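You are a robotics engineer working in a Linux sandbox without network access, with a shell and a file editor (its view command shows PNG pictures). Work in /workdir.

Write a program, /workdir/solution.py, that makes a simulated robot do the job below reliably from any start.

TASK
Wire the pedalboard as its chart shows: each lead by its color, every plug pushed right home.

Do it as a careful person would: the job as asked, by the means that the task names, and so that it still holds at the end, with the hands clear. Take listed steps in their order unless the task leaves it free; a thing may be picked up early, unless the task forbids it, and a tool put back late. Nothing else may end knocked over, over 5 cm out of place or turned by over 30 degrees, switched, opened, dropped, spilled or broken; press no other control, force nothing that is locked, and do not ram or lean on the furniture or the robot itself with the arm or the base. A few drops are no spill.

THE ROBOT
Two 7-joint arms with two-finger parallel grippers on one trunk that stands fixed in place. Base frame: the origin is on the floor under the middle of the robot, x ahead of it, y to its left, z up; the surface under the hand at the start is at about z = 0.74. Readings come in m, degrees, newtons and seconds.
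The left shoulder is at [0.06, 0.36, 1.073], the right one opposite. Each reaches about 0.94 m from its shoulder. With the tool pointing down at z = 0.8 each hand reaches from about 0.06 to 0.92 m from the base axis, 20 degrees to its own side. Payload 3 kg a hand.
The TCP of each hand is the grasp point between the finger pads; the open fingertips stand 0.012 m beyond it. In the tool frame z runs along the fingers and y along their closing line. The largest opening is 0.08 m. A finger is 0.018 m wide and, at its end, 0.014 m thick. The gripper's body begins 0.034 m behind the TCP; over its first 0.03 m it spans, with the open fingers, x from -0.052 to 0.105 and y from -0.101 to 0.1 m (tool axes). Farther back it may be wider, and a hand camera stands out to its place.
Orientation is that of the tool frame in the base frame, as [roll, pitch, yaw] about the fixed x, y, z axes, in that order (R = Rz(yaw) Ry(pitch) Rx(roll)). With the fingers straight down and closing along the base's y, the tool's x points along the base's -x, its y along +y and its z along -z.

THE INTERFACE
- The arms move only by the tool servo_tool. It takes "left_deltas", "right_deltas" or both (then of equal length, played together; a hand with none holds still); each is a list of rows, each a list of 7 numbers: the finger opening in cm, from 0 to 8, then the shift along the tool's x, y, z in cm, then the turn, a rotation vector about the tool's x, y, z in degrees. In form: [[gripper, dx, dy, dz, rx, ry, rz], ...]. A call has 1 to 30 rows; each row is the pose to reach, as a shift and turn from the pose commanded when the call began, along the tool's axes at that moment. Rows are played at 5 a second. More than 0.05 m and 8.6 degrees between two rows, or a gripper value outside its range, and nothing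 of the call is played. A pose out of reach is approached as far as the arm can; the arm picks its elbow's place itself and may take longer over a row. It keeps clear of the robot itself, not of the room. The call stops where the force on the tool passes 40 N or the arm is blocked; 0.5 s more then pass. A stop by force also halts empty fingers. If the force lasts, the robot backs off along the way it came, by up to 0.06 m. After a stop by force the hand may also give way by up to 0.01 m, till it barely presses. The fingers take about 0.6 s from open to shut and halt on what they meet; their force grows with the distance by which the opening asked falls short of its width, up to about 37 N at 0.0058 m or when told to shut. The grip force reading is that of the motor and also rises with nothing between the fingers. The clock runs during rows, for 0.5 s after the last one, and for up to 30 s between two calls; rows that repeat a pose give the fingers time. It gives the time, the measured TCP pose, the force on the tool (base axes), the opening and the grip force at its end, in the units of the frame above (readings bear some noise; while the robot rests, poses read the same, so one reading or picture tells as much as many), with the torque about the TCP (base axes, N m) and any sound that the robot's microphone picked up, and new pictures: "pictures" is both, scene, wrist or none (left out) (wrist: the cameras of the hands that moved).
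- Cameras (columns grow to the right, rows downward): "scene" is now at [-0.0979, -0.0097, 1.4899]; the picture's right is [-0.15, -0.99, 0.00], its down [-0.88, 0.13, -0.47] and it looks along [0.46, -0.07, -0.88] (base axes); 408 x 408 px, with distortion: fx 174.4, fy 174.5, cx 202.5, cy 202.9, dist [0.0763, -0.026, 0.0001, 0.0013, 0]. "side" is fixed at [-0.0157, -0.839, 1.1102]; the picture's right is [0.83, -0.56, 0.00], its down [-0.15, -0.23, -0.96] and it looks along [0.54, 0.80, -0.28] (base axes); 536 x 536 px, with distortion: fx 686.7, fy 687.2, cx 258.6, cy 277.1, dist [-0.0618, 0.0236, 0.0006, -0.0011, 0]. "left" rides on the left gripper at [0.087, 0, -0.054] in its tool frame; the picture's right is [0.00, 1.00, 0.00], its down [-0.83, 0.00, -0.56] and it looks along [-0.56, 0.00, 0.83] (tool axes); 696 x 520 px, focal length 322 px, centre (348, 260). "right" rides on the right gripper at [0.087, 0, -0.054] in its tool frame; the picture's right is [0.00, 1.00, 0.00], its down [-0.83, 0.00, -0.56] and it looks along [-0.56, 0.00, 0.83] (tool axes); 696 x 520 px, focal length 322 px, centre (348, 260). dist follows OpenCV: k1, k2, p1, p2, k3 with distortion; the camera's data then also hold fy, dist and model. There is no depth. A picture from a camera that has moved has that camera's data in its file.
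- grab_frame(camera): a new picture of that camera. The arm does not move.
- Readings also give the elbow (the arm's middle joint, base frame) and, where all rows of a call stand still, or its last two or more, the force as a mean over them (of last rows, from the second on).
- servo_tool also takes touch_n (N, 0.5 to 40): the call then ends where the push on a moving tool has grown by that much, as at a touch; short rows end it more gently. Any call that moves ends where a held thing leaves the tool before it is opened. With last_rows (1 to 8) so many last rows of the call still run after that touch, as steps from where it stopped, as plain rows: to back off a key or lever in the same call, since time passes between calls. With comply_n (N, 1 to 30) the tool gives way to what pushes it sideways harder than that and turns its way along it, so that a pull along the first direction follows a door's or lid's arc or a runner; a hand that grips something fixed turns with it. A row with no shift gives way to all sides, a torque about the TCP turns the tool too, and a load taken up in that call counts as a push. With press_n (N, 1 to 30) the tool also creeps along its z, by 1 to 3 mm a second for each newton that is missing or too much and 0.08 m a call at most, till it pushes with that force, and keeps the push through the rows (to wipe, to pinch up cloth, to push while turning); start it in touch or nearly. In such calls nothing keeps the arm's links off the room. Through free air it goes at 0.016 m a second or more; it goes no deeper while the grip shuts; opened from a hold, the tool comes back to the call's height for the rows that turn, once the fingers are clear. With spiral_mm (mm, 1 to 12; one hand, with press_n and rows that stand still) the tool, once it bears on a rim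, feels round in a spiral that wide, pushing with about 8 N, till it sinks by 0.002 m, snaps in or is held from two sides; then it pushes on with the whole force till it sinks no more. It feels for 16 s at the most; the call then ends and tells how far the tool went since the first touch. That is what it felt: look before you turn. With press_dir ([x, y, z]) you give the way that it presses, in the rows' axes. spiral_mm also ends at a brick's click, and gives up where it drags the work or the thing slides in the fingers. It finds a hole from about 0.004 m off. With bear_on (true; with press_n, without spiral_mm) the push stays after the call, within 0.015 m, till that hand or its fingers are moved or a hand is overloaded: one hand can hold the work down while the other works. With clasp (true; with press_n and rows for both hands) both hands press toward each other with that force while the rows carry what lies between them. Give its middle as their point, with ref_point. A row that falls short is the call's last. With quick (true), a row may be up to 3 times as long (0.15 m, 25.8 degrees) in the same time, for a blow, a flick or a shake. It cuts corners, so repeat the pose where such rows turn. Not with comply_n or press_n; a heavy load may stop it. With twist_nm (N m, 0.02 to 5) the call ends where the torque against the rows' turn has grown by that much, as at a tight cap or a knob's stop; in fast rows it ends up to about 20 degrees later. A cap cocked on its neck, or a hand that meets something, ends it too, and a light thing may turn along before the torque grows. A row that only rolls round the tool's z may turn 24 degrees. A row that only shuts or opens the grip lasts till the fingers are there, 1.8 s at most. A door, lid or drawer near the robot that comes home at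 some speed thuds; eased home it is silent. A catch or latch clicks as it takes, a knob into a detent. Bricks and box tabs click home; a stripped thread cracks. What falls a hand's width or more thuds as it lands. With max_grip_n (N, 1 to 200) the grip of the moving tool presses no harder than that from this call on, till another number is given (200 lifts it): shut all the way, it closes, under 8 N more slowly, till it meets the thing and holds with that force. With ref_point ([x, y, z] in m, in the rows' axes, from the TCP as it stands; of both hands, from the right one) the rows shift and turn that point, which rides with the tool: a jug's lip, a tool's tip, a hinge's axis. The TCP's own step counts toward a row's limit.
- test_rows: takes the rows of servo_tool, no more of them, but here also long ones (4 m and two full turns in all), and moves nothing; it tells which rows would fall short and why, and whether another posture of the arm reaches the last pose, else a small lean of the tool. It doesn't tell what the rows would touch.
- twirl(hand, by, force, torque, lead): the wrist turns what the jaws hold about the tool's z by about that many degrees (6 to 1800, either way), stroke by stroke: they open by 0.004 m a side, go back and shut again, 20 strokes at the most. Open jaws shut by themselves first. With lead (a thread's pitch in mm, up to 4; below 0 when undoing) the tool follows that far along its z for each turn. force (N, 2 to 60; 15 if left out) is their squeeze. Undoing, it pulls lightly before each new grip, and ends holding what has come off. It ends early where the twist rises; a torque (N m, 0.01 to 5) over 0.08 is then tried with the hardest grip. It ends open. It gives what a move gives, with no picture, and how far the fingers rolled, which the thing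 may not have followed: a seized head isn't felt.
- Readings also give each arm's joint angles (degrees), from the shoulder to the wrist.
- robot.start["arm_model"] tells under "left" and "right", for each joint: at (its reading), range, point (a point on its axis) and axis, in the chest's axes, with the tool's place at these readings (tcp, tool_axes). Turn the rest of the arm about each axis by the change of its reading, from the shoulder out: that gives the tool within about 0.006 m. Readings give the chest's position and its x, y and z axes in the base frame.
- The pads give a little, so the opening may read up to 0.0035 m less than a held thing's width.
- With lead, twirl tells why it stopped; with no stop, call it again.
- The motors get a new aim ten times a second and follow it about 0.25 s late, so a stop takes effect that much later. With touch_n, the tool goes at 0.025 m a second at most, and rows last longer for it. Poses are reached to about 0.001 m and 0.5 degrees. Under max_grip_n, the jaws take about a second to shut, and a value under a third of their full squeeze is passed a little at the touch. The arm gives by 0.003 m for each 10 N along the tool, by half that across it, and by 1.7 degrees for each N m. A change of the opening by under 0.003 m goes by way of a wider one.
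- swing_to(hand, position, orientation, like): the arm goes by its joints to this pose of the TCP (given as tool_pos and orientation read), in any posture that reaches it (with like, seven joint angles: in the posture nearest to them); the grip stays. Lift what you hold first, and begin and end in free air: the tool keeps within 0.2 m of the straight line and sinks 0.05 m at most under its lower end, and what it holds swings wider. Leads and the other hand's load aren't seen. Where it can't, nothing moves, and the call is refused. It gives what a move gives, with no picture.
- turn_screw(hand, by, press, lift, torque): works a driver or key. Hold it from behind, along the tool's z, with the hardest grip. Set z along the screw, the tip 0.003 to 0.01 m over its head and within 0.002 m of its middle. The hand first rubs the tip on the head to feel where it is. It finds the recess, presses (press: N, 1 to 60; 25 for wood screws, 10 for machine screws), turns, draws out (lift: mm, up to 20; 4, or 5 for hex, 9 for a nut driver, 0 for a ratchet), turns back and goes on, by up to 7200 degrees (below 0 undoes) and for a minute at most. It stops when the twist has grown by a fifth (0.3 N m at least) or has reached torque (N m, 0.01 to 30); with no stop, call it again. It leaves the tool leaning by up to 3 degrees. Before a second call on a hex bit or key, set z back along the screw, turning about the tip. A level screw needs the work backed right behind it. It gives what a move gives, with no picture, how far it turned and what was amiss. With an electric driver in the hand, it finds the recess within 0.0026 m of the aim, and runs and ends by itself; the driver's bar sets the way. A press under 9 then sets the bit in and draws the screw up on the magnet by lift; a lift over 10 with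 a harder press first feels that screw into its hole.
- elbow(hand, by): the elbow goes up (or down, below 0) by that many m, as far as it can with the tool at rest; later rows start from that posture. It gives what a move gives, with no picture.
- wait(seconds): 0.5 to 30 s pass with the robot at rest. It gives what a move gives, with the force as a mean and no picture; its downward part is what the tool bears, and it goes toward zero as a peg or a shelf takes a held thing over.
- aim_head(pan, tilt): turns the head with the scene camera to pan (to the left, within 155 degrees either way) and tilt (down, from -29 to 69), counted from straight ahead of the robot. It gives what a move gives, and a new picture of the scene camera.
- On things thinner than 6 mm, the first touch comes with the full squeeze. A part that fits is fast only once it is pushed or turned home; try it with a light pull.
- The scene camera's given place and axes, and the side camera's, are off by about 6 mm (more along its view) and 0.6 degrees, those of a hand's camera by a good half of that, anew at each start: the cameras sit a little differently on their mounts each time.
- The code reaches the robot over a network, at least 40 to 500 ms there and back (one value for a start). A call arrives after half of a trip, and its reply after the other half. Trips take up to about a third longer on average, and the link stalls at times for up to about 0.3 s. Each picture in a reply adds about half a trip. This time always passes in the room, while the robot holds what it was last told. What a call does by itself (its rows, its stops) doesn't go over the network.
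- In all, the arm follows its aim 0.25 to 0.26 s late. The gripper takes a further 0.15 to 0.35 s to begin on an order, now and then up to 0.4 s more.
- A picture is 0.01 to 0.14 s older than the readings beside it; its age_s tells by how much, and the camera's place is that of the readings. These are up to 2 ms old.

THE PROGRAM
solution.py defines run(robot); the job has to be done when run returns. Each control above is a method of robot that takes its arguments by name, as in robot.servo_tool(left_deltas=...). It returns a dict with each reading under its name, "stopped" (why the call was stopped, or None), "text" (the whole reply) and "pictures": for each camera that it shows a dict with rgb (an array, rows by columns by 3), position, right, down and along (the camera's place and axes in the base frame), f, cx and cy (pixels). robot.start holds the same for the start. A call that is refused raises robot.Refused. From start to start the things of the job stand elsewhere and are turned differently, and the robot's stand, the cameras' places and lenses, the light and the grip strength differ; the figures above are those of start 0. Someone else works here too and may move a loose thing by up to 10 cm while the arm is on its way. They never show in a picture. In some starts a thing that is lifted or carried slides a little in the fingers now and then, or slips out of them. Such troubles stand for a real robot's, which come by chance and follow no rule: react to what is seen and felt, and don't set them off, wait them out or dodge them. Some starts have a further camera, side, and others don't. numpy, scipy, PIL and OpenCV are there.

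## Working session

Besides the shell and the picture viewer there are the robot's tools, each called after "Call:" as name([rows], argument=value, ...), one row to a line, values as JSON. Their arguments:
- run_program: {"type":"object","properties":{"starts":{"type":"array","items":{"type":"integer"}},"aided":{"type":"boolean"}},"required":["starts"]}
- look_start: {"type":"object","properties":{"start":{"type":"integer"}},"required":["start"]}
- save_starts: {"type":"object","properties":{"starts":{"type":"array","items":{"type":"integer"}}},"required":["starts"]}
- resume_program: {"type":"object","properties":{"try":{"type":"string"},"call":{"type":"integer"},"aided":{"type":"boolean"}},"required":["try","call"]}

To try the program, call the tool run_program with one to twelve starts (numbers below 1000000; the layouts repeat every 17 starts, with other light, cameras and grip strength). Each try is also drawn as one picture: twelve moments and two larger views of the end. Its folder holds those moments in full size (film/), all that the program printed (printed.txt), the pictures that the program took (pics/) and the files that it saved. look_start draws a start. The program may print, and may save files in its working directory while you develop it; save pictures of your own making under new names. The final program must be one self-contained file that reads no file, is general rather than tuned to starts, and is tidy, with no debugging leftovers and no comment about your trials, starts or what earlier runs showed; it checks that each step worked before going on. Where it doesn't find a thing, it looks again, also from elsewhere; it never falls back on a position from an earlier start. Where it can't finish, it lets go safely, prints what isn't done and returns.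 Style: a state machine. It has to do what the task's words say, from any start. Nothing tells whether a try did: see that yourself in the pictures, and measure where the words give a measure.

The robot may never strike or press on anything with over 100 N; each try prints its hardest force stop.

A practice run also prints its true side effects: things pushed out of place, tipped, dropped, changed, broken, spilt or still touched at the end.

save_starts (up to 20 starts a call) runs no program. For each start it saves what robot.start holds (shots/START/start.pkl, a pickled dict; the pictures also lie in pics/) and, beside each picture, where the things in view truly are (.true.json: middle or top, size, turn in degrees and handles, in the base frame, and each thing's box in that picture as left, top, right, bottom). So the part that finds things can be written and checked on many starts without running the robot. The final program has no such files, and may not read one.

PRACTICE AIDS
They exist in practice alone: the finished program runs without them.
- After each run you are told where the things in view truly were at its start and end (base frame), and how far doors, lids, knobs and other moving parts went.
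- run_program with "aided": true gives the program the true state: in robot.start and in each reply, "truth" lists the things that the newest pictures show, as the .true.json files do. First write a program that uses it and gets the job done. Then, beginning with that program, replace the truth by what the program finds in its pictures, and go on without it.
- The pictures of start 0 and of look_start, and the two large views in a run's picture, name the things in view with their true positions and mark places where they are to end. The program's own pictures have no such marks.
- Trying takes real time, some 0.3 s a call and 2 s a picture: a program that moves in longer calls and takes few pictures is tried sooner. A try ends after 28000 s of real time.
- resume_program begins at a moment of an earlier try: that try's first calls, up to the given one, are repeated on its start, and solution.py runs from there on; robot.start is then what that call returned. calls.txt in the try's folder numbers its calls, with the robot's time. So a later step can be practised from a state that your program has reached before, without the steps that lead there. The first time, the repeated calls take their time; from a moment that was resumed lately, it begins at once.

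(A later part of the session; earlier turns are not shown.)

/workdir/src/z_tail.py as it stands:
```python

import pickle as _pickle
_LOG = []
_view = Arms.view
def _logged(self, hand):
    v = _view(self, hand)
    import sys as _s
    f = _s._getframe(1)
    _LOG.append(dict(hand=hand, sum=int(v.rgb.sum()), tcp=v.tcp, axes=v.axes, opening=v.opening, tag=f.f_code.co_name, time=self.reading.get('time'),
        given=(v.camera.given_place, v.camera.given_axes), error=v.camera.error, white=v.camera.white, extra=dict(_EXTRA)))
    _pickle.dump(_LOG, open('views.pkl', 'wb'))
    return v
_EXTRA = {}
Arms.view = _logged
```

Call:
run_program(starts=[0,7,16])

```text
start 0: the program ran to its end; ended at 43 s after 14 calls; force stops 0; side effects: none; picture: runs/008_start0/film.png
truly, at the start (base frame, m): orange lead middle [0.287, 0.031, 0.744]; orange plug middle [0.281, 0.155, 0.747], turned 3.0 degrees; orange plug middle [0.292, -0.093, 0.747], turned -178.0 degrees; white lead middle [0.316, -0.12, 0.743]; white plug middle [0.32, 0.051, 0.745], turned 178.0 degrees; white plug middle [0.314, -0.291, 0.745], turned 0.0 degrees; blue lead middle [0.352, -0.054, 0.743]; blue plug middle [0.347, 0.136, 0.747], turned 140.0 degrees; blue plug middle [0.357, -0.243, 0.747], turned 135.0 degrees; red lead middle [0.39, -0.17, 0.743]; red plug middle [0.373, 0.035, 0.745], turned -176.0 degrees; red plug middle [0.408, -0.376, 0.745], turned 6.0 degrees; green lead middle [0.482, -0.056, 0.746]; green plug middle [0.477, 0.069, 0.747], turned 1.0 degrees; green plug middle [0.494, -0.18, 0.747], turned -170.0 degrees; purple lead middle [0.468, -0.186, 0.743]
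truly, at the end (base frame, m): orange lead middle [0.287, 0.031, 0.744]; orange plug middle [0.281, 0.155, 0.747], turned 3.0 degrees; orange plug middle [0.292, -0.093, 0.747], turned -178.0 degrees; white lead middle [0.316, -0.12, 0.743]; white plug middle [0.32, 0.051, 0.745], turned 178.0 degrees; white plug middle [0.314, -0.291, 0.745], turned 0.0 degrees; blue lead middle [0.352, -0.054, 0.743]; blue plug middle [0.347, 0.136, 0.747], turned 140.0 degrees; blue plug middle [0.357, -0.243, 0.747], turned 135.0 degrees; red lead middle [0.39, -0.17, 0.743]; red plug middle [0.373, 0.035, 0.745], turned -176.0 degrees; red plug middle [0.408, -0.376, 0.745], turned 6.0 degrees; green lead middle [0.482, -0.056, 0.746]; green plug middle [0.477, 0.069, 0.747], turned 1.0 degrees; green plug middle [0.494, -0.18, 0.747], turned -170.0 degrees; purple lead middle [0.468, -0.186, 0.743]
[(array([ 0.5307, -0.0924,  0.787 ]), -3.75, 6.822930812835693), (array([ 0.5329, -0.09  ,  0.787 ]), -3.75, 10.959486961364746)] [ 0.545 -0.09   0.787] -6.0
True
42.6

start 7: the program ran to its end; ended at 44 s after 14 calls; force stops 0; side effects: none; picture: runs/008_start7/film.png
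truly, at the start (base frame, m): orange lead middle [0.386, 0.138, 0.744]; orange plug middle [0.393, 0.262, 0.747], turned -3.0 degrees; orange plug middle [0.376, 0.013, 0.747], turned 175.0 degrees; white lead middle [0.407, -0.029, 0.743]; white plug middle [0.428, 0.141, 0.745], turned 172.0 degrees; white plug middle [0.388, -0.199, 0.745], turned -6.0 degrees; blue lead middle [0.457, 0.055, 0.743]; blue plug middle [0.457, 0.245, 0.747], turned 148.0 degrees; blue plug middle [0.457, -0.134, 0.747], turned 129.0 degrees; red lead middle [0.528, 0.086, 0.743]; red plug middle [0.557, 0.29, 0.745], turned 171.0 degrees; red plug middle [0.499, -0.118, 0.745], turned -7.0 degrees; green lead middle [0.514, 0.136, 0.744]; green plug middle [0.52, 0.261, 0.747], turned 177.0 degrees; green plug middle [0.511, 0.012, 0.747], turned -1.0 degrees; purple lead middle [0.538, -0.065, 0.743]
truly, at the end (base frame, m): orange lead middle [0.386, 0.138, 0.744]; orange plug middle [0.393, 0.262, 0.747], turned -3.0 degrees; orange plug middle [0.376, 0.013, 0.747], turned 175.0 degrees; white lead middle [0.407, -0.029, 0.743]; white plug middle [0.428, 0.141, 0.745], turned 172.0 degrees; white plug middle [0.388, -0.199, 0.745], turned -6.0 degrees; blue lead middle [0.457, 0.055, 0.743]; blue plug middle [0.457, 0.245, 0.747], turned 148.0 degrees; blue plug middle [0.457, -0.134, 0.747], turned 129.0 degrees; red lead middle [0.528, 0.086, 0.743]; red plug middle [0.557, 0.29, 0.745], turned 171.0 degrees; red plug middle [0.499, -0.118, 0.745], turned -7.0 degrees; green lead middle [0.514, 0.136, 0.744]; green plug middle [0.52, 0.261, 0.747], turned 177.0 degrees; green plug middle [0.511, 0.012, 0.747], turned -1.0 degrees; purple lead middle [0.538, -0.065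, 0.743]
[(array([0.618 , 0.0303, 0.787 ]), -5.5, 10.851841926574707), (array([0.6078, 0.0291, 0.787 ]), -6.25, 8.842469215393066)] [0.62  0.03  0.787] -8.0
True
43.6

start 16: the program ran to its end; ended at 41 s after 14 calls; force stops 0; side effects: none; picture: runs/008_start16/film.png
truly, at the start (base frame, m): orange lead middle [0.448, 0.085, 0.744]; orange plug middle [0.443, 0.21, 0.747], turned 2.0 degrees; orange plug middle [0.45, -0.039, 0.747], turned -179.0 degrees; white lead middle [0.472, -0.087, 0.743]; white plug middle [0.463, 0.084, 0.745], turned -178.0 degrees; white plug middle [0.483, -0.258, 0.745], turned 4.0 degrees; blue lead middle [0.522, 0.089, 0.743]; blue plug middle [0.522, 0.279, 0.747], turned 139.0 degrees; blue plug middle [0.521, -0.1, 0.747], turned 134.0 degrees; red lead middle [0.61, 0.073, 0.743]; red plug middle [0.611, 0.279, 0.745], turned 179.0 degrees; red plug middle [0.61, -0.133, 0.745], turned 1.0 degrees; green lead middle [0.566, 0.061, 0.744]; green plug middle [0.567, 0.185, 0.747], turned 179.0 degrees; green plug middle [0.567, -0.064, 0.747], turned 1.0 degrees; purple lead middle [0.585, -0.061, 0.743]
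truly, at the end (base frame, m): orange lead middle [0.448, 0.085, 0.744]; orange plug middle [0.443, 0.21, 0.747], turned 2.0 degrees; orange plug middle [0.45, -0.039, 0.747], turned -179.0 degrees; white lead middle [0.472, -0.087, 0.743]; white plug middle [0.463, 0.084, 0.745], turned -178.0 degrees; white plug middle [0.483, -0.258, 0.745], turned 4.0 degrees; blue lead middle [0.522, 0.089, 0.743]; blue plug middle [0.522, 0.279, 0.747], turned 139.0 degrees; blue plug middle [0.521, -0.1, 0.747], turned 134.0 degrees; red lead middle [0.61, 0.073, 0.743]; red plug middle [0.611, 0.279, 0.745], turned 179.0 degrees; red plug middle [0.61, -0.133, 0.745], turned 1.0 degrees; green lead middle [0.566, 0.061, 0.744]; green plug middle [0.567, 0.185, 0.747], turned 179.0 degrees; green plug middle [0.567, -0.064, 0.747], turned 1.0 degrees; purple lead middle [0.585, -0.061, 0.743]
[(array([ 0.6667, -0.0281,  0.787 ]), -3.75, 8.549508094787598), (array([ 0.657 , -0.0256,  0.787 ]), -3.5, 11.563685417175293)] [ 0.68  -0.035  0.787] -7.0
True
40.9
```

```bash
cd /workdir && ls && cat build.sh && wc -l src/*.py tools/*.py
```

```text
__pycache__
build.sh
pics
runs
shots
solution.py
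src
start0
tools
view
#!/bin/bash
# build.sh [extra.py] : dev build with logging tail;  build.sh final : clean build
cd /workdir
if [ "$1" = final ]; then cat src/[a-y]_*.py > solution.py; else cat src/[a-y]_*.py src/z_tail.py $1 > solution.py; fi
python3 -m py_compile solution.py && wc -l solution.py; date
  189 src/a_head.py
  122 src/b_board.py
  119 src/m_arms.py
   14 src/z_tail.py
   38 tools/base.py
   36 tools/dev.py
   14 tools/geo.py
   14 tools/mont.py
   14 tools/ortho.py
   24 tools/sheet.py
   33 tools/sheet2.py
  617 total
```

```bash
cd /workdir && cat src/a_head.py src/b_board.py
```

```text
"""Wire a pedalboard as its chart shows.

A state machine calibrates the hand cameras on the jacks, reads the chart, and then, plug by
plug, looks at the table, picks a plug up, measures how it sits in the fingers and pushes it
home. Lengths are in metres and angles in degrees.
"""
from dataclasses import dataclass

import cv2
import numpy as np
from scipy import ndimage
from scipy.optimize import least_squares
from scipy.spatial.transform import Rotation

HANDS = ("left", "right")
UP = np.array([0.0, 0.0, 1.0])
TABLE_Z = 0.74


# ---------------------------------------------------------------- the things of the job

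@dataclass(frozen=True)
class PlugShape:
    """A plug along its axis: a black cone at the cable, a coloured body, a metal pin."""
    body: float
    radius: float
    pin: float
    pin_radius: float
    cone: float
    cone_radius: float
    cable_radius: float


AUDIO = PlugShape(0.034, 0.007, 0.029, 0.0032, 0.010, 0.0042, 0.0025)
DC = PlugShape(0.027, 0.0055, 0.009, 0.00275, 0.010, 0.0035, 0.0018)
LEAD_SHAPE = {"orange": AUDIO, "blue": AUDIO, "green": AUDIO, "white": DC, "purple": DC, "red": DC}
CABLE_LENGTH = {"orange": 0.18, "blue": 0.31, "green": 0.18, "white": 0.30, "purple": 0.30, "red": 0.37}
HUE = {"red": 0.0, "orange": 24.0, "yellow": 47.0, "green": 125.0, "blue": 218.0, "purple": 272.0}

# The board's frame has its origin at the middle jack, x into the pedals and y to the left.
JACKS = (("fuzz in", 0.256, AUDIO), ("fuzz out", 0.194, AUDIO),
         ("tremolo in", 0.149, AUDIO), ("tremolo DC", 0.118, DC), ("tremolo out", 0.087, AUDIO),
         ("9 V", 0.038, DC), ("12 V", 0.0, DC), ("18 V", -0.038, DC),
         ("chorus in", -0.087, AUDIO), ("chorus DC", -0.118, DC), ("chorus out", -0.149, AUDIO),
         ("delay in", -0.194, AUDIO), ("delay DC", -0.225, DC), ("delay out", -0.256, AUDIO))
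JACK_Y = np.array([jack[1] for jack in JACKS])
JACK_HEIGHT = 0.047
PEDALS = (("red", 0.225), ("yellow", 0.118), ("blue", -0.118), ("green", -0.225))
PEDAL_TOP = 0.019
KNOB_TOP = 0.036


# ---------------------------------------------------------------- geometry

def turn(axis, angle):
    return Rotation.from_euler(axis, angle, degrees=True).as_matrix()


def tool_axes(yaw, tilt=0.0, roll=0.0):
    """Fingers down, the camera looking towards `yaw`; tilt swings the fingers forward."""
    return turn("z", yaw) @ turn("x", roll) @ turn("y", -tilt) @ np.diag([-1.0, 1.0, -1.0])


def direction(yaw, pitch=0.0):
    yaw, pitch = np.radians(yaw), np.radians(pitch)
    return np.array([np.cos(yaw) * np.cos(pitch), np.sin(yaw) * np.cos(pitch), np.sin(pitch)])


def wrap(angle):
    return (angle + 180.0) % 360.0 - 180.0


def unit(vector):
    return vector / np.linalg.norm(vector, axis=-1, keepdims=True)


def grid(*ranges):
    """All combinations of the given values, in the last axis."""
    return np.stack(np.meshgrid(*ranges, indexing="ij"), -1)


class Board:
    def __init__(self, x, y, z, yaw):
        self.origin = np.array([x, y, z], float)
        self.yaw = float(yaw)
        self.axes = turn("z", yaw)

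    def to_base(self, points):
        return self.origin + np.asarray(points, float) @ self.axes.T

    def to_board(self, points):
        return (np.asarray(points, float) - self.origin) @ self.axes

    def jack(self, index):
        return self.origin + np.multiply.outer(JACK_Y[index], self.axes[:, 1])


# ---------------------------------------------------------------- cameras

class Camera:
    """A hand's camera: where it sits in the tool frame, and its colour cast."""

    def __init__(self, picture, tcp, axes):
        self.f = picture["f"]
        self.centre = np.array([picture["cx"], picture["cy"]]) - 0.5
        self.given_place = axes.T @ (np.array(picture["position"]) - tcp)
        given = np.column_stack([picture[key] for key in ("right", "down", "along")])
        self.given_axes = Rotation.from_matrix(axes.T @ given).as_matrix()
        self.white = np.full(3, 160.0, np.float32)
        self.correct(np.zeros(6))

    def correct(self, error):
        self.error = np.array(error)
        self.place = self.given_place + error[:3]
        self.axes = Rotation.from_rotvec(error[3:]).as_matrix() @ self.given_axes


class View:
    """A picture of a hand's camera, with the tool's pose when it was taken."""

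    def __init__(self, camera, rgb, tcp, axes, opening):
        self.camera, self.rgb, self.tcp, self.axes, self.opening = camera, rgb, tcp, axes, opening
        self.free = self.finger_mask()

    @property
    def eye(self):
        return self.tcp + self.axes @ self.camera.place

    @property
    def image(self):
        """Colours relative to that of the table."""
        return self.rgb.astype(np.float32) / self.camera.white

    def project(self, points):
        local = (np.asarray(points) - self.eye) @ (self.axes @ self.camera.axes)
        return self.camera.centre + self.camera.f * local[..., :2] / np.maximum(local[..., 2:], 1e-3)

    def ray(self, pixels):
        flat = (np.asarray(pixels, float) - self.camera.centre) / self.camera.f
        local = np.concatenate([flat, np.ones_like(flat[..., :1])], -1)
        return local @ (self.axes @ self.camera.axes).T

    def finger_mask(self):
        """1 where the picture shows the room, 0 where the hand's own fingers may be."""
        mask = np.ones(self.rgb.shape[:2], np.uint8)
        margin = 0.0005 if self.camera.error.any() else 0.004
        for side in (-1, 1):
            def slab(inner, outer, z):
                ys = side * (self.opening / 2 + np.array([inner - margin, outer + margin]))
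                return grid([-0.0095, 0.0095], ys, [z]).reshape(-1, 3)
            pad = [slab(0.0, 0.015, 0.012 + margin), slab(0.0, 0.015, -0.009 - margin)]
            shank = [slab(0.008, 0.016, -0.008), slab(0.008, 0.030, -0.026), slab(0.006, 0.030, -0.04)]
            for part in (pad, shank):
                pixels = self.project(self.tcp + np.vstack(part) @ self.axes.T)
                cv2.fillConvexPoly(mask, cv2.convexHull(np.round(pixels).astype(np.int32)), 0)
        return mask

    def sample(self, points, image=None):
        """Colours at a 2-D array of points, and which of these the picture shows."""
        pixels = self.project(points).astype(np.float32)
        return lookup(self.image if image is None else image, pixels), lookup(self.free, pixels) > 0


def lookup(image, pixels):
    return cv2.remap(image, np.ascontiguousarray(pixels, np.float32), None, cv2.INTER_LINEAR)


def ramp(value, low, high):
    return np.clip((value - low) / (high - low), 0.0, 1.0)


def colour_share(image, colour):
    """How surely each pixel has this saturated colour, from 0 to 1."""
    hue, saturation, value = np.moveaxis(cv2.cvtColor(image, cv2.COLOR_RGB2HSV), -1, 0)
    width = 11.0 if colour in ("red", "orange", "yellow") else 26.0
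    off = np.abs(wrap(hue - HUE[colour]))
    return ramp(off, 1.3 * width, 0.8 * width) * ramp(saturation, 0.25, 0.5) * ramp(value, 0.06, 0.14)


def set_white(view):
    """Takes the camera's white from the grey that fills most of a picture of the table."""
    pixels = view.rgb[view.free > 0][::7].astype(np.float32)
    pixels = pixels[pixels.min(1) > 0.8 * np.median(pixels.min(1))]
    cast = np.log(pixels[:, [0, 2]] / pixels[:, 1:2])
    counts, red, blue = np.histogram2d(*cast.T, bins=60, range=[[-0.3, 0.3], [-0.45, 0.3]])
    i, j = np.unravel_index(ndimage.gaussian_filter(counts, 1.5).argmax(), counts.shape)
    near = np.hypot(cast[:, 0] - red[i], cast[:, 1] - blue[j]) < 0.05
    view.camera.white = np.median(pixels[near], 0).astype(np.float32)


# ---------------------------------------------------------------- finding the board

def locate_pedals(views):
    """The board's rough pose from the row of coloured pedal tops, or None."""
    step = 0.005
    xs, ys = np.arange(0.25, 1.05, step), np.arange(-0.7, 0.7, step)
    points = grid(xs, ys, [TABLE_Z + JACK_HEIGHT + PEDAL_TOP])[:, :, 0]
    samples = [view.sample(points) for view in views]
    seen = np.maximum(sum(shown.astype(np.float32) for _, shown in samples), 1)
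    maps = {}
    for colour, _ in PEDALS:
        share = sum(colour_share(image, colour) * shown for image, shown in samples) / seen
        maps[colour] = 2.0 * cv2.blur(share, (27, 19)) - 1.5 * cv2.blur(share, (39, 31))
    best = (0.0, None)
    for yaw in np.arange(-40.0, 40.1, 1.0):
        score = 0.0
        for colour, y in PEDALS:
            shift = turn("z", yaw) @ [0.05, y, 0.0] / step
            score = score + ndimage.shift(maps[colour], -shift[:2], order=1)
        i, j = np.unravel_index(score.argmax(), score.shape)
        if score[i, j] > best[0]:
            best = (score[i, j], Board(xs[i], ys[j], TABLE_Z + JACK_HEIGHT, yaw))
    return best[1] if best[0] > 1.6 else None


def jack_pattern(shape, step):
    """A jack as it looks from the front: a dark hole in a light nut, or in a dark one."""
    half = int(round((0.006 if shape is AUDIO else 0.0072) / step))
    a, b = np.mgrid[-half:half + 1, -half:half + 1] * step
    radius = np.hypot(a, b)
    if shape is AUDIO:
        pattern = ramp(radius, 0.0031, 0.0041)
    else:
        pattern = 0.45 * ramp(radius, 0.0025, 0.0033) + 0.55 * ramp(radius, 0.0043, 0.0053)
    return pattern.astype(np.float32)


def jack_response(view, board, shape, ys, zs):
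    """How much each spot of the pedals' face looks like a jack of this shape."""
    step = abs(ys[1] - ys[0])
    pattern = jack_pattern(shape, step)
    half = len(pattern) // 2
    pad = lambda v: np.linspace(v[0] - half * step, v[-1] + half * step, len(v) + 2 * half)
    image, shown = view.sample(board.to_base(grid([0.0], pad(ys), pad(zs))[0]))
    light = image.mean(-1) if shape is AUDIO else image.max(-1)
    response = cv2.matchTemplate(light, pattern, cv2.TM_CCOEFF_NORMED)
    whole = cv2.erode(shown.astype(np.uint8), np.ones(pattern.shape, np.uint8))
    return response * whole[half:-half, half:-half]


def match_row(view, board):
    """Shifts and turns a rough board pose until its row of jacks lies on those in the picture."""
    step = 0.0008
    ys, zs = np.arange(-0.32, 0.32, step), np.arange(-0.08, 0.06, step)
    maps = {}
    for shape in (AUDIO, DC):
        response = ramp(jack_response(view, board, shape, ys, zs), 0.5, 0.85)
        maps[shape] = cv2.GaussianBlur(cv2.dilate(response, np.ones((3, 3))), (0, 0), 1.2)
    moves = grid(np.arange(-0.05, 0.0501, 0.002), np.arange(-0.026, 0.0261, 0.0013), np.arange(-6, 6.1, 0.25))
    moves = moves.reshape(len(moves), -1, 3)
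    eye = board.to_board(view.eye)
    score = 0.0
    for _, y, shape in JACKS:
        yaw = np.radians(moves[..., 2])
        x, y = moves[..., 0] - y * np.sin(yaw), moves[..., 1] + y * np.cos(yaw)
        along = eye[0] / (eye[0] - x)
        rows = (eye[1] + along * (y - eye[1]) - ys[0]) / step
        columns = (eye[2] * (1 - along) - zs[0]) / step
        score = score + lookup(maps[shape], np.stack([columns, rows], -1))
    x, y, yaw = moves[np.unravel_index(score.argmax(), score.shape)]
    return Board(*board.to_base([x, y, 0.0]), board.yaw + yaw), float(score.max())


def spot_jacks(view, board, reach, skip=()):
    """The jacks that show within `reach` of where they should be, as (index, pixel)."""
    step = 0.00025
    offsets = np.arange(-reach, reach + step / 2, step)
    found = []
    for index, (_, y, shape) in enumerate(JACKS):
        sight = board.jack(index) - view.eye
        if index in skip or np.linalg.norm(sight) > 0.36 or unit(sight) @ board.axes[:, 0] < 0.4:
            continue
        response = jack_response(view, board, shape, y + offsets, offsets)
        i, j = np.unravel_index(response.argmax(), response.shape)
        if response[i, j] < 0.75 or not (0 < i < len(offsets) - 1 and 0 < j < len(offsets) - 1):
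            continue
        across, down = response[i - 1:i + 2, j], response[i, j - 1:j + 2]
        if min(across.min(), down.min()) > 0:
            spot = [0.0, y + offsets[i] + step * vertex(across), offsets[j] + step * vertex(down)]
            found.append((index, view.project(board.to_base(spot))))
    return found


def vertex(three):
    """Where a parabola through three values peaks, from the middle one."""
    bend = three[0] - 2 * three[1] + three[2]
    return float(np.clip(0.5 * (three[0] - three[2]) / bend, -1, 1)) if bend < 0 else 0.0


def adjust(sightings, board, camera=None):
    """Fits the board's pose, and the camera's mounting if one is given, to sighted jacks.

    Returns the board and the median miss in pixels.
    """
    sightings = [(view, [i for i, _ in found], np.array([p for _, p in found])) for view, found in sightings if found]
    start = np.r_[board.origin, np.radians(board.yaw)]
    spread = np.array([0.02, 0.02, 0.004, 0.05] if camera else [0.004, 0.004, 0.0003, 0.006])
    if camera:
        start, spread = np.r_[start, np.zeros(6)], np.r_[spread, [0.004] * 3, [0.008] * 3]

    def misses(x):
        values = start + x * spread
        if camera:
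            camera.correct(values[4:])
        trial = Board(*values[:3], np.degrees(values[3]))
        return trial, np.vstack([view.project(trial.jack(index)) - pixels for view, index, pixels in sightings])

    fit = least_squares(lambda x: np.r_[misses(x)[1].ravel() / 0.3, x], np.zeros(len(start)), loss="soft_l1")
    board, miss = misses(fit.x)
    return board, float(np.median(np.linalg.norm(miss, axis=1)))
```

```bash
cd /workdir && cat src/m_arms.py src/z_tail.py tools/dev.py tools/mont.py /tmp/exp.py
```

```text
# ---------------------------------------------------------------- moving the arms

@dataclass(frozen=True)
class Pose:
    """A pose of the tool. The yaw is not wrapped, so it tells which way the wrist has turned."""
    position: np.ndarray
    yaw: float
    tilt: float = 0.0
    roll: float = 0.0

    @property
    def axes(self):
        return tool_axes(self.yaw, self.tilt, self.roll)

    @property
    def values(self):
        return np.r_[self.position, self.yaw, self.tilt, self.roll]

    @staticmethod
    def of(values):
        return Pose(np.array(values[:3]), *values[3:])

    def at(self, position):
        return Pose(np.array(position, float), self.yaw, self.tilt, self.roll)

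    def shifted(self, shift):
        return self.at(self.position + shift)

    def at_height(self, z):
        return self.at([self.position[0], self.position[1], z])


class Arms:
    """Moves the hands to poses in the base frame and keeps the latest readings."""

    def __init__(self, robot):
        self.robot = robot
        self.reading = robot.start
        self.heard = ""
        self.aim = {hand: self.pose(hand, 0.0) for hand in HANDS}
        self.opening = {hand: min(self.width(hand), 0.08) for hand in HANDS}
        self.cameras = {hand: Camera(robot.start["pictures"][hand], *self.frame(hand)) for hand in HANDS}

    def frame(self, hand):
        axes = Rotation.from_euler("xyz", self.reading[hand + "_orientation"], degrees=True).as_matrix()
        return np.array(self.reading[hand + "_tool_pos"], float), axes

    def pose(self, hand, near_yaw=None):
        position, axes = self.frame(hand)
        near_yaw = self.aim[hand].yaw if near_yaw is None else near_yaw
        yaw, roll, pitch = Rotation.from_matrix(axes @ tool_axes(0.0).T).as_euler("ZXY", degrees=True)
        return Pose(position, near_yaw + wrap(yaw - near_yaw), -pitch, roll)

    def width(self, hand):
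        return self.reading[hand + "_grip_width"]

    def force(self, hand):
        return np.array(self.reading.get(hand + "_mean force", self.reading[hand + "_wrist_force"]), float)

    def view(self, hand):
        """The picture of this hand's camera from the last move, or else a new one."""
        picture = self.reading["pictures"].get(hand) or self.robot.grab_frame(camera=hand)["pictures"][hand]
        return View(self.cameras[hand], np.asarray(picture["rgb"]), *self.frame(hand), self.width(hand))

    def rows(self, hand, poses):
        aim = self.aim[hand]
        axes = aim.axes
        return [[100 * self.opening[hand], *map(float, 100 * axes.T @ (pose.position - aim.position)),
                 *map(float, Rotation.from_matrix(axes.T @ pose.axes).as_rotvec(degrees=True))] for pose in poses]

    def path(self, start, goals, step, swing):
        """Poses in short steps through the goals."""
        poses = []
        for goal in goals:
            change = goal.values - start.values
            count = int(max(1, np.ceil(np.linalg.norm(change[:3]) / step), np.ceil(np.linalg.norm(change[3:]) / swing)))
            poses += [Pose.of(start.values + change * k / count) for k in range(1, count + 1)]
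            start = goal
        return poses

    def move(self, hand, *goals, opening=None, **options):
        if opening is not None:
            self.opening[hand] = opening
        return self.move_both({hand: goals or [self.aim[hand]]}, **options)

    def move_both(self, goals, step=0.04, swing=8.0, rest=0, look=False, **options):
        """Plays the hands' paths together. True if nothing stopped them and they arrived."""
        paths = {hand: self.path(self.aim[hand], way, step, swing) for hand, way in goals.items()}
        count = max(map(len, paths.values())) + max(rest, 2 * look)
        paths = {hand: path + path[-1:] * (count - len(path)) for hand, path in paths.items()}
        self.heard = ""
        for first in range(0, count, 30):
            parts = {hand: path[first:first + 30] for hand, path in paths.items()}
            rows = {hand + "_deltas": self.rows(hand, part) for hand, part in parts.items()}
            pictures = "wrist" if look and first + 30 >= count else "none"
            self.reading = self.robot.servo_tool(pictures=pictures, **rows, **options)
            self.heard += str(self.reading.get("heard", ""))
            arrived = [self.note_aim(hand, part) for hand, part in parts.items()]
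            if not all(arrived):
                return False
        return True

    def note_aim(self, hand, poses):
        """Follows the pose that the robot was last told to reach. False if it did not get there."""
        goal = poses[-1]
        if self.reading["stopped"]:
            position = self.frame(hand)[0]
            self.aim[hand] = self.pose(hand, min(poses, key=lambda p: np.linalg.norm(p.position - position)).yaw)
            return False
        pose = self.pose(hand, goal.yaw)
        miss = pose.values - goal.values
        load = np.linalg.norm(self.force(hand))
        if np.linalg.norm(miss[:3]) > 0.006 + 0.0004 * load or np.abs(miss[3:]).max() > 3.0:
            self.aim[hand] = pose
            return False
        self.aim[hand] = Pose.of(goal.values + (0.3 * miss if load < 2.0 else 0.0))
        return True


import pickle as _pickle
_LOG = []
_view = Arms.view
def _logged(self, hand):
    v = _view(self, hand)
    import sys as _s
    f = _s._getframe(1)
    _LOG.append(dict(hand=hand, sum=int(v.rgb.sum()), tcp=v.tcp, axes=v.axes, opening=v.opening, tag=f.f_code.co_name, time=self.reading.get('time'),
        given=(v.camera.given_place, v.camera.given_axes), error=v.camera.error, white=v.camera.white, extra=dict(_EXTRA)))
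    _pickle.dump(_LOG, open('views.pkl', 'wb'))
    return v
_EXTRA = {}
Arms.view = _logged
import sys,glob,pickle,json,time
import numpy as np
src=''.join(open(f).read() for f in sorted(glob.glob('/workdir/src/[a-y]_*.py')))
open('/tmp/sol_dev.py','w').write(src); sys.path.insert(0,'/tmp')
from sol_dev import *
def old_views(path):
    L=pickle.load(open(path,'rb')); cams={}; V=[]
    for c in L:
        h=c['hand']
        if h not in cams: cams[h]=Camera(c,*c['tcp'])
        v=View(cams[h],c['rgb'],*c['tcp'],c['width']); v.hand=h; V.append(v)
    return cams,V
def save(name,im):
    if im.dtype!=np.uint8: im=np.clip(im*160,0,255).astype(np.uint8)
    cv2.imwrite('/workdir/view/'+name+'.png',im[:,:,::-1] if im.ndim==3 else im)
def tile(ims,cols):
    H=max(i.shape[0] for i in ims);W=max(i.shape[1] for i in ims)
    ims=[np.pad(i,((0,H-i.shape[0]),(0,W-i.shape[1]),(0,0))) for i in ims]
    while len(ims)%cols: ims.append(ims[0]*0)
    return np.vstack([np.hstack(ims[i:i+cols]) for i in range(0,len(ims),cols)])
def run_views(run,final=True):
    run=sorted(glob.glob(f'/workdir/runs/{run}*'))[0]
    L=pickle.load(open(run+'/views.pkl','rb')); files={}
    for f in glob.glob(run+'/pics/*.png'):
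        if f.endswith(('left.png','right.png')):
            im=np.ascontiguousarray(cv2.imread(f)[:,:,::-1]); files[int(im.sum())]=(f,im)
    cams={};V=[]
    for c in L:
        h=c['hand']
        if h not in cams:
            k=Camera.__new__(Camera); k.f=322.4; k.centre=np.array([347.5,259.5]); k.given_place,k.given_axes=c['given']; k.white=c['white']; k.correct(c['error']); cams[h]=k
        if final: cams[h].white=c['white']; cams[h].correct(c['error'])
    for c in L:
        f,im=files[c['sum']]
        v=View(cams[c['hand']],im,c['tcp'],c['axes'],c['opening']); v.hand=c['hand']; v.tag=c['tag']; v.file=f; v.time=c['time']; v.extra=c.get('extra',{}); V.append(v)
    return cams,V
import sys,cv2,numpy as np
# mont.py out cols scale files...
out,cols,sc=sys.argv[1],int(sys.argv[2]),float(sys.argv[3])
ims=[]
for f in sys.argv[4:]:
    im=cv2.imread(f)
    if 'left' in f.split('/')[-1] or 'right' in f.split('/')[-1]: im=np.ascontiguousarray(im[::-1,::-1])
    im=cv2.resize(im,None,fx=sc,fy=sc,interpolation=cv2.INTER_CUBIC if sc>1 else cv2.INTER_AREA)
    cv2.putText(im,f.split('/')[-1][:-4],(5,16),0,.55,(0,255,255),1)
    ims.append(im)
H=max(i.shape[0] for i in ims);W=max(i.shape[1] for i in ims)
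ims=[np.pad(i,((0,H-i.shape[0]),(0,W-i.shape[1]),(0,0))) for i in ims]
while len(ims)%cols: ims.append(ims[0]*0)
cv2.imwrite(out,np.vstack([np.hstack(ims[i:i+cols]) for i in range(0,len(ims),cols)]))
def run(robot):
    arms=Arms(robot); arms.opening={h:0.08 for h in HANDS}
    side={'left':1,'right':-1}
    arms.move_both({h:[Pose(np.array([0.45,0.02+0.19*side[h],1.04]),0,8)] for h in HANDS},look=True)
    V=[arms.view(h) for h in HANDS]
    for v in V: set_white(v)
    b=locate_pedals(V)
    m=[match_row(v,b) for v in V]
    print([(np.round(x.origin,4),x.yaw,s) for x,s in m],b.origin,b.yaw)
    b=max(m,key=lambda x:x[1])[0]
    park={h:Pose(np.array([0.36,0.48*side[h],1.02]),0) for h in HANDS}
    for h,o in (('left','right'),('right','left')):
        s=side[h]
        for k,(x,y,z,yaw,tilt) in enumerate([(-.07,.12,.075,0,20),(-.06,.10,.06,-40,10),(-.06,.06,.06,40,10),(-.06,.10,.06,0,-8),(-.05,.10,.11,0,46)]):
            goals={h:[Pose(b.to_base([x,y*s,z]),b.yaw+yaw*s,tilt)]}
            if k==0: arms.move(o,park[o])
            ok=arms.move_both(goals,look=True); arms.view(h)
            if not ok: print('short',h,k,arms.reading['stopped'])
        if h=='right':
            ok=arms.move(h,Pose(b.to_base([-0.02,0.04,0.22]),0,48),look=True); arms.view(h); print(ok)
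    print(arms.reading['time'])
```

```bash
cd /workdir && ls runs/008_start0 runs/008_start0/pics && python3 tools/mont.py view/a.png 4 0.55 $(ls runs/008_start0/pics/*.png | grep -E 'left|right' | tail -12)
```

```text
runs/008_start0:
calls.txt
film
film.png
pics
printed.txt
solution.py
views.pkl

runs/008_start0/pics:
000_left.json
000_left.png
000_right.json
000_right.png
000_scene.json
000_scene.png
000_side.json
000_side.png
001_left.json
001_left.png
001_right.json
001_right.png
004_left.json
004_left.png
005_left.json
005_left.png
006_left.json
006_left.png
008_left.json
008_left.png
009_left.json
009_left.png
012_right.json
012_right.png
014_right.json
014_right.png
015_right.json
015_right.png
017_right.json
017_right.png
018_right.json
018_right.png
020_right.json
020_right.png
```

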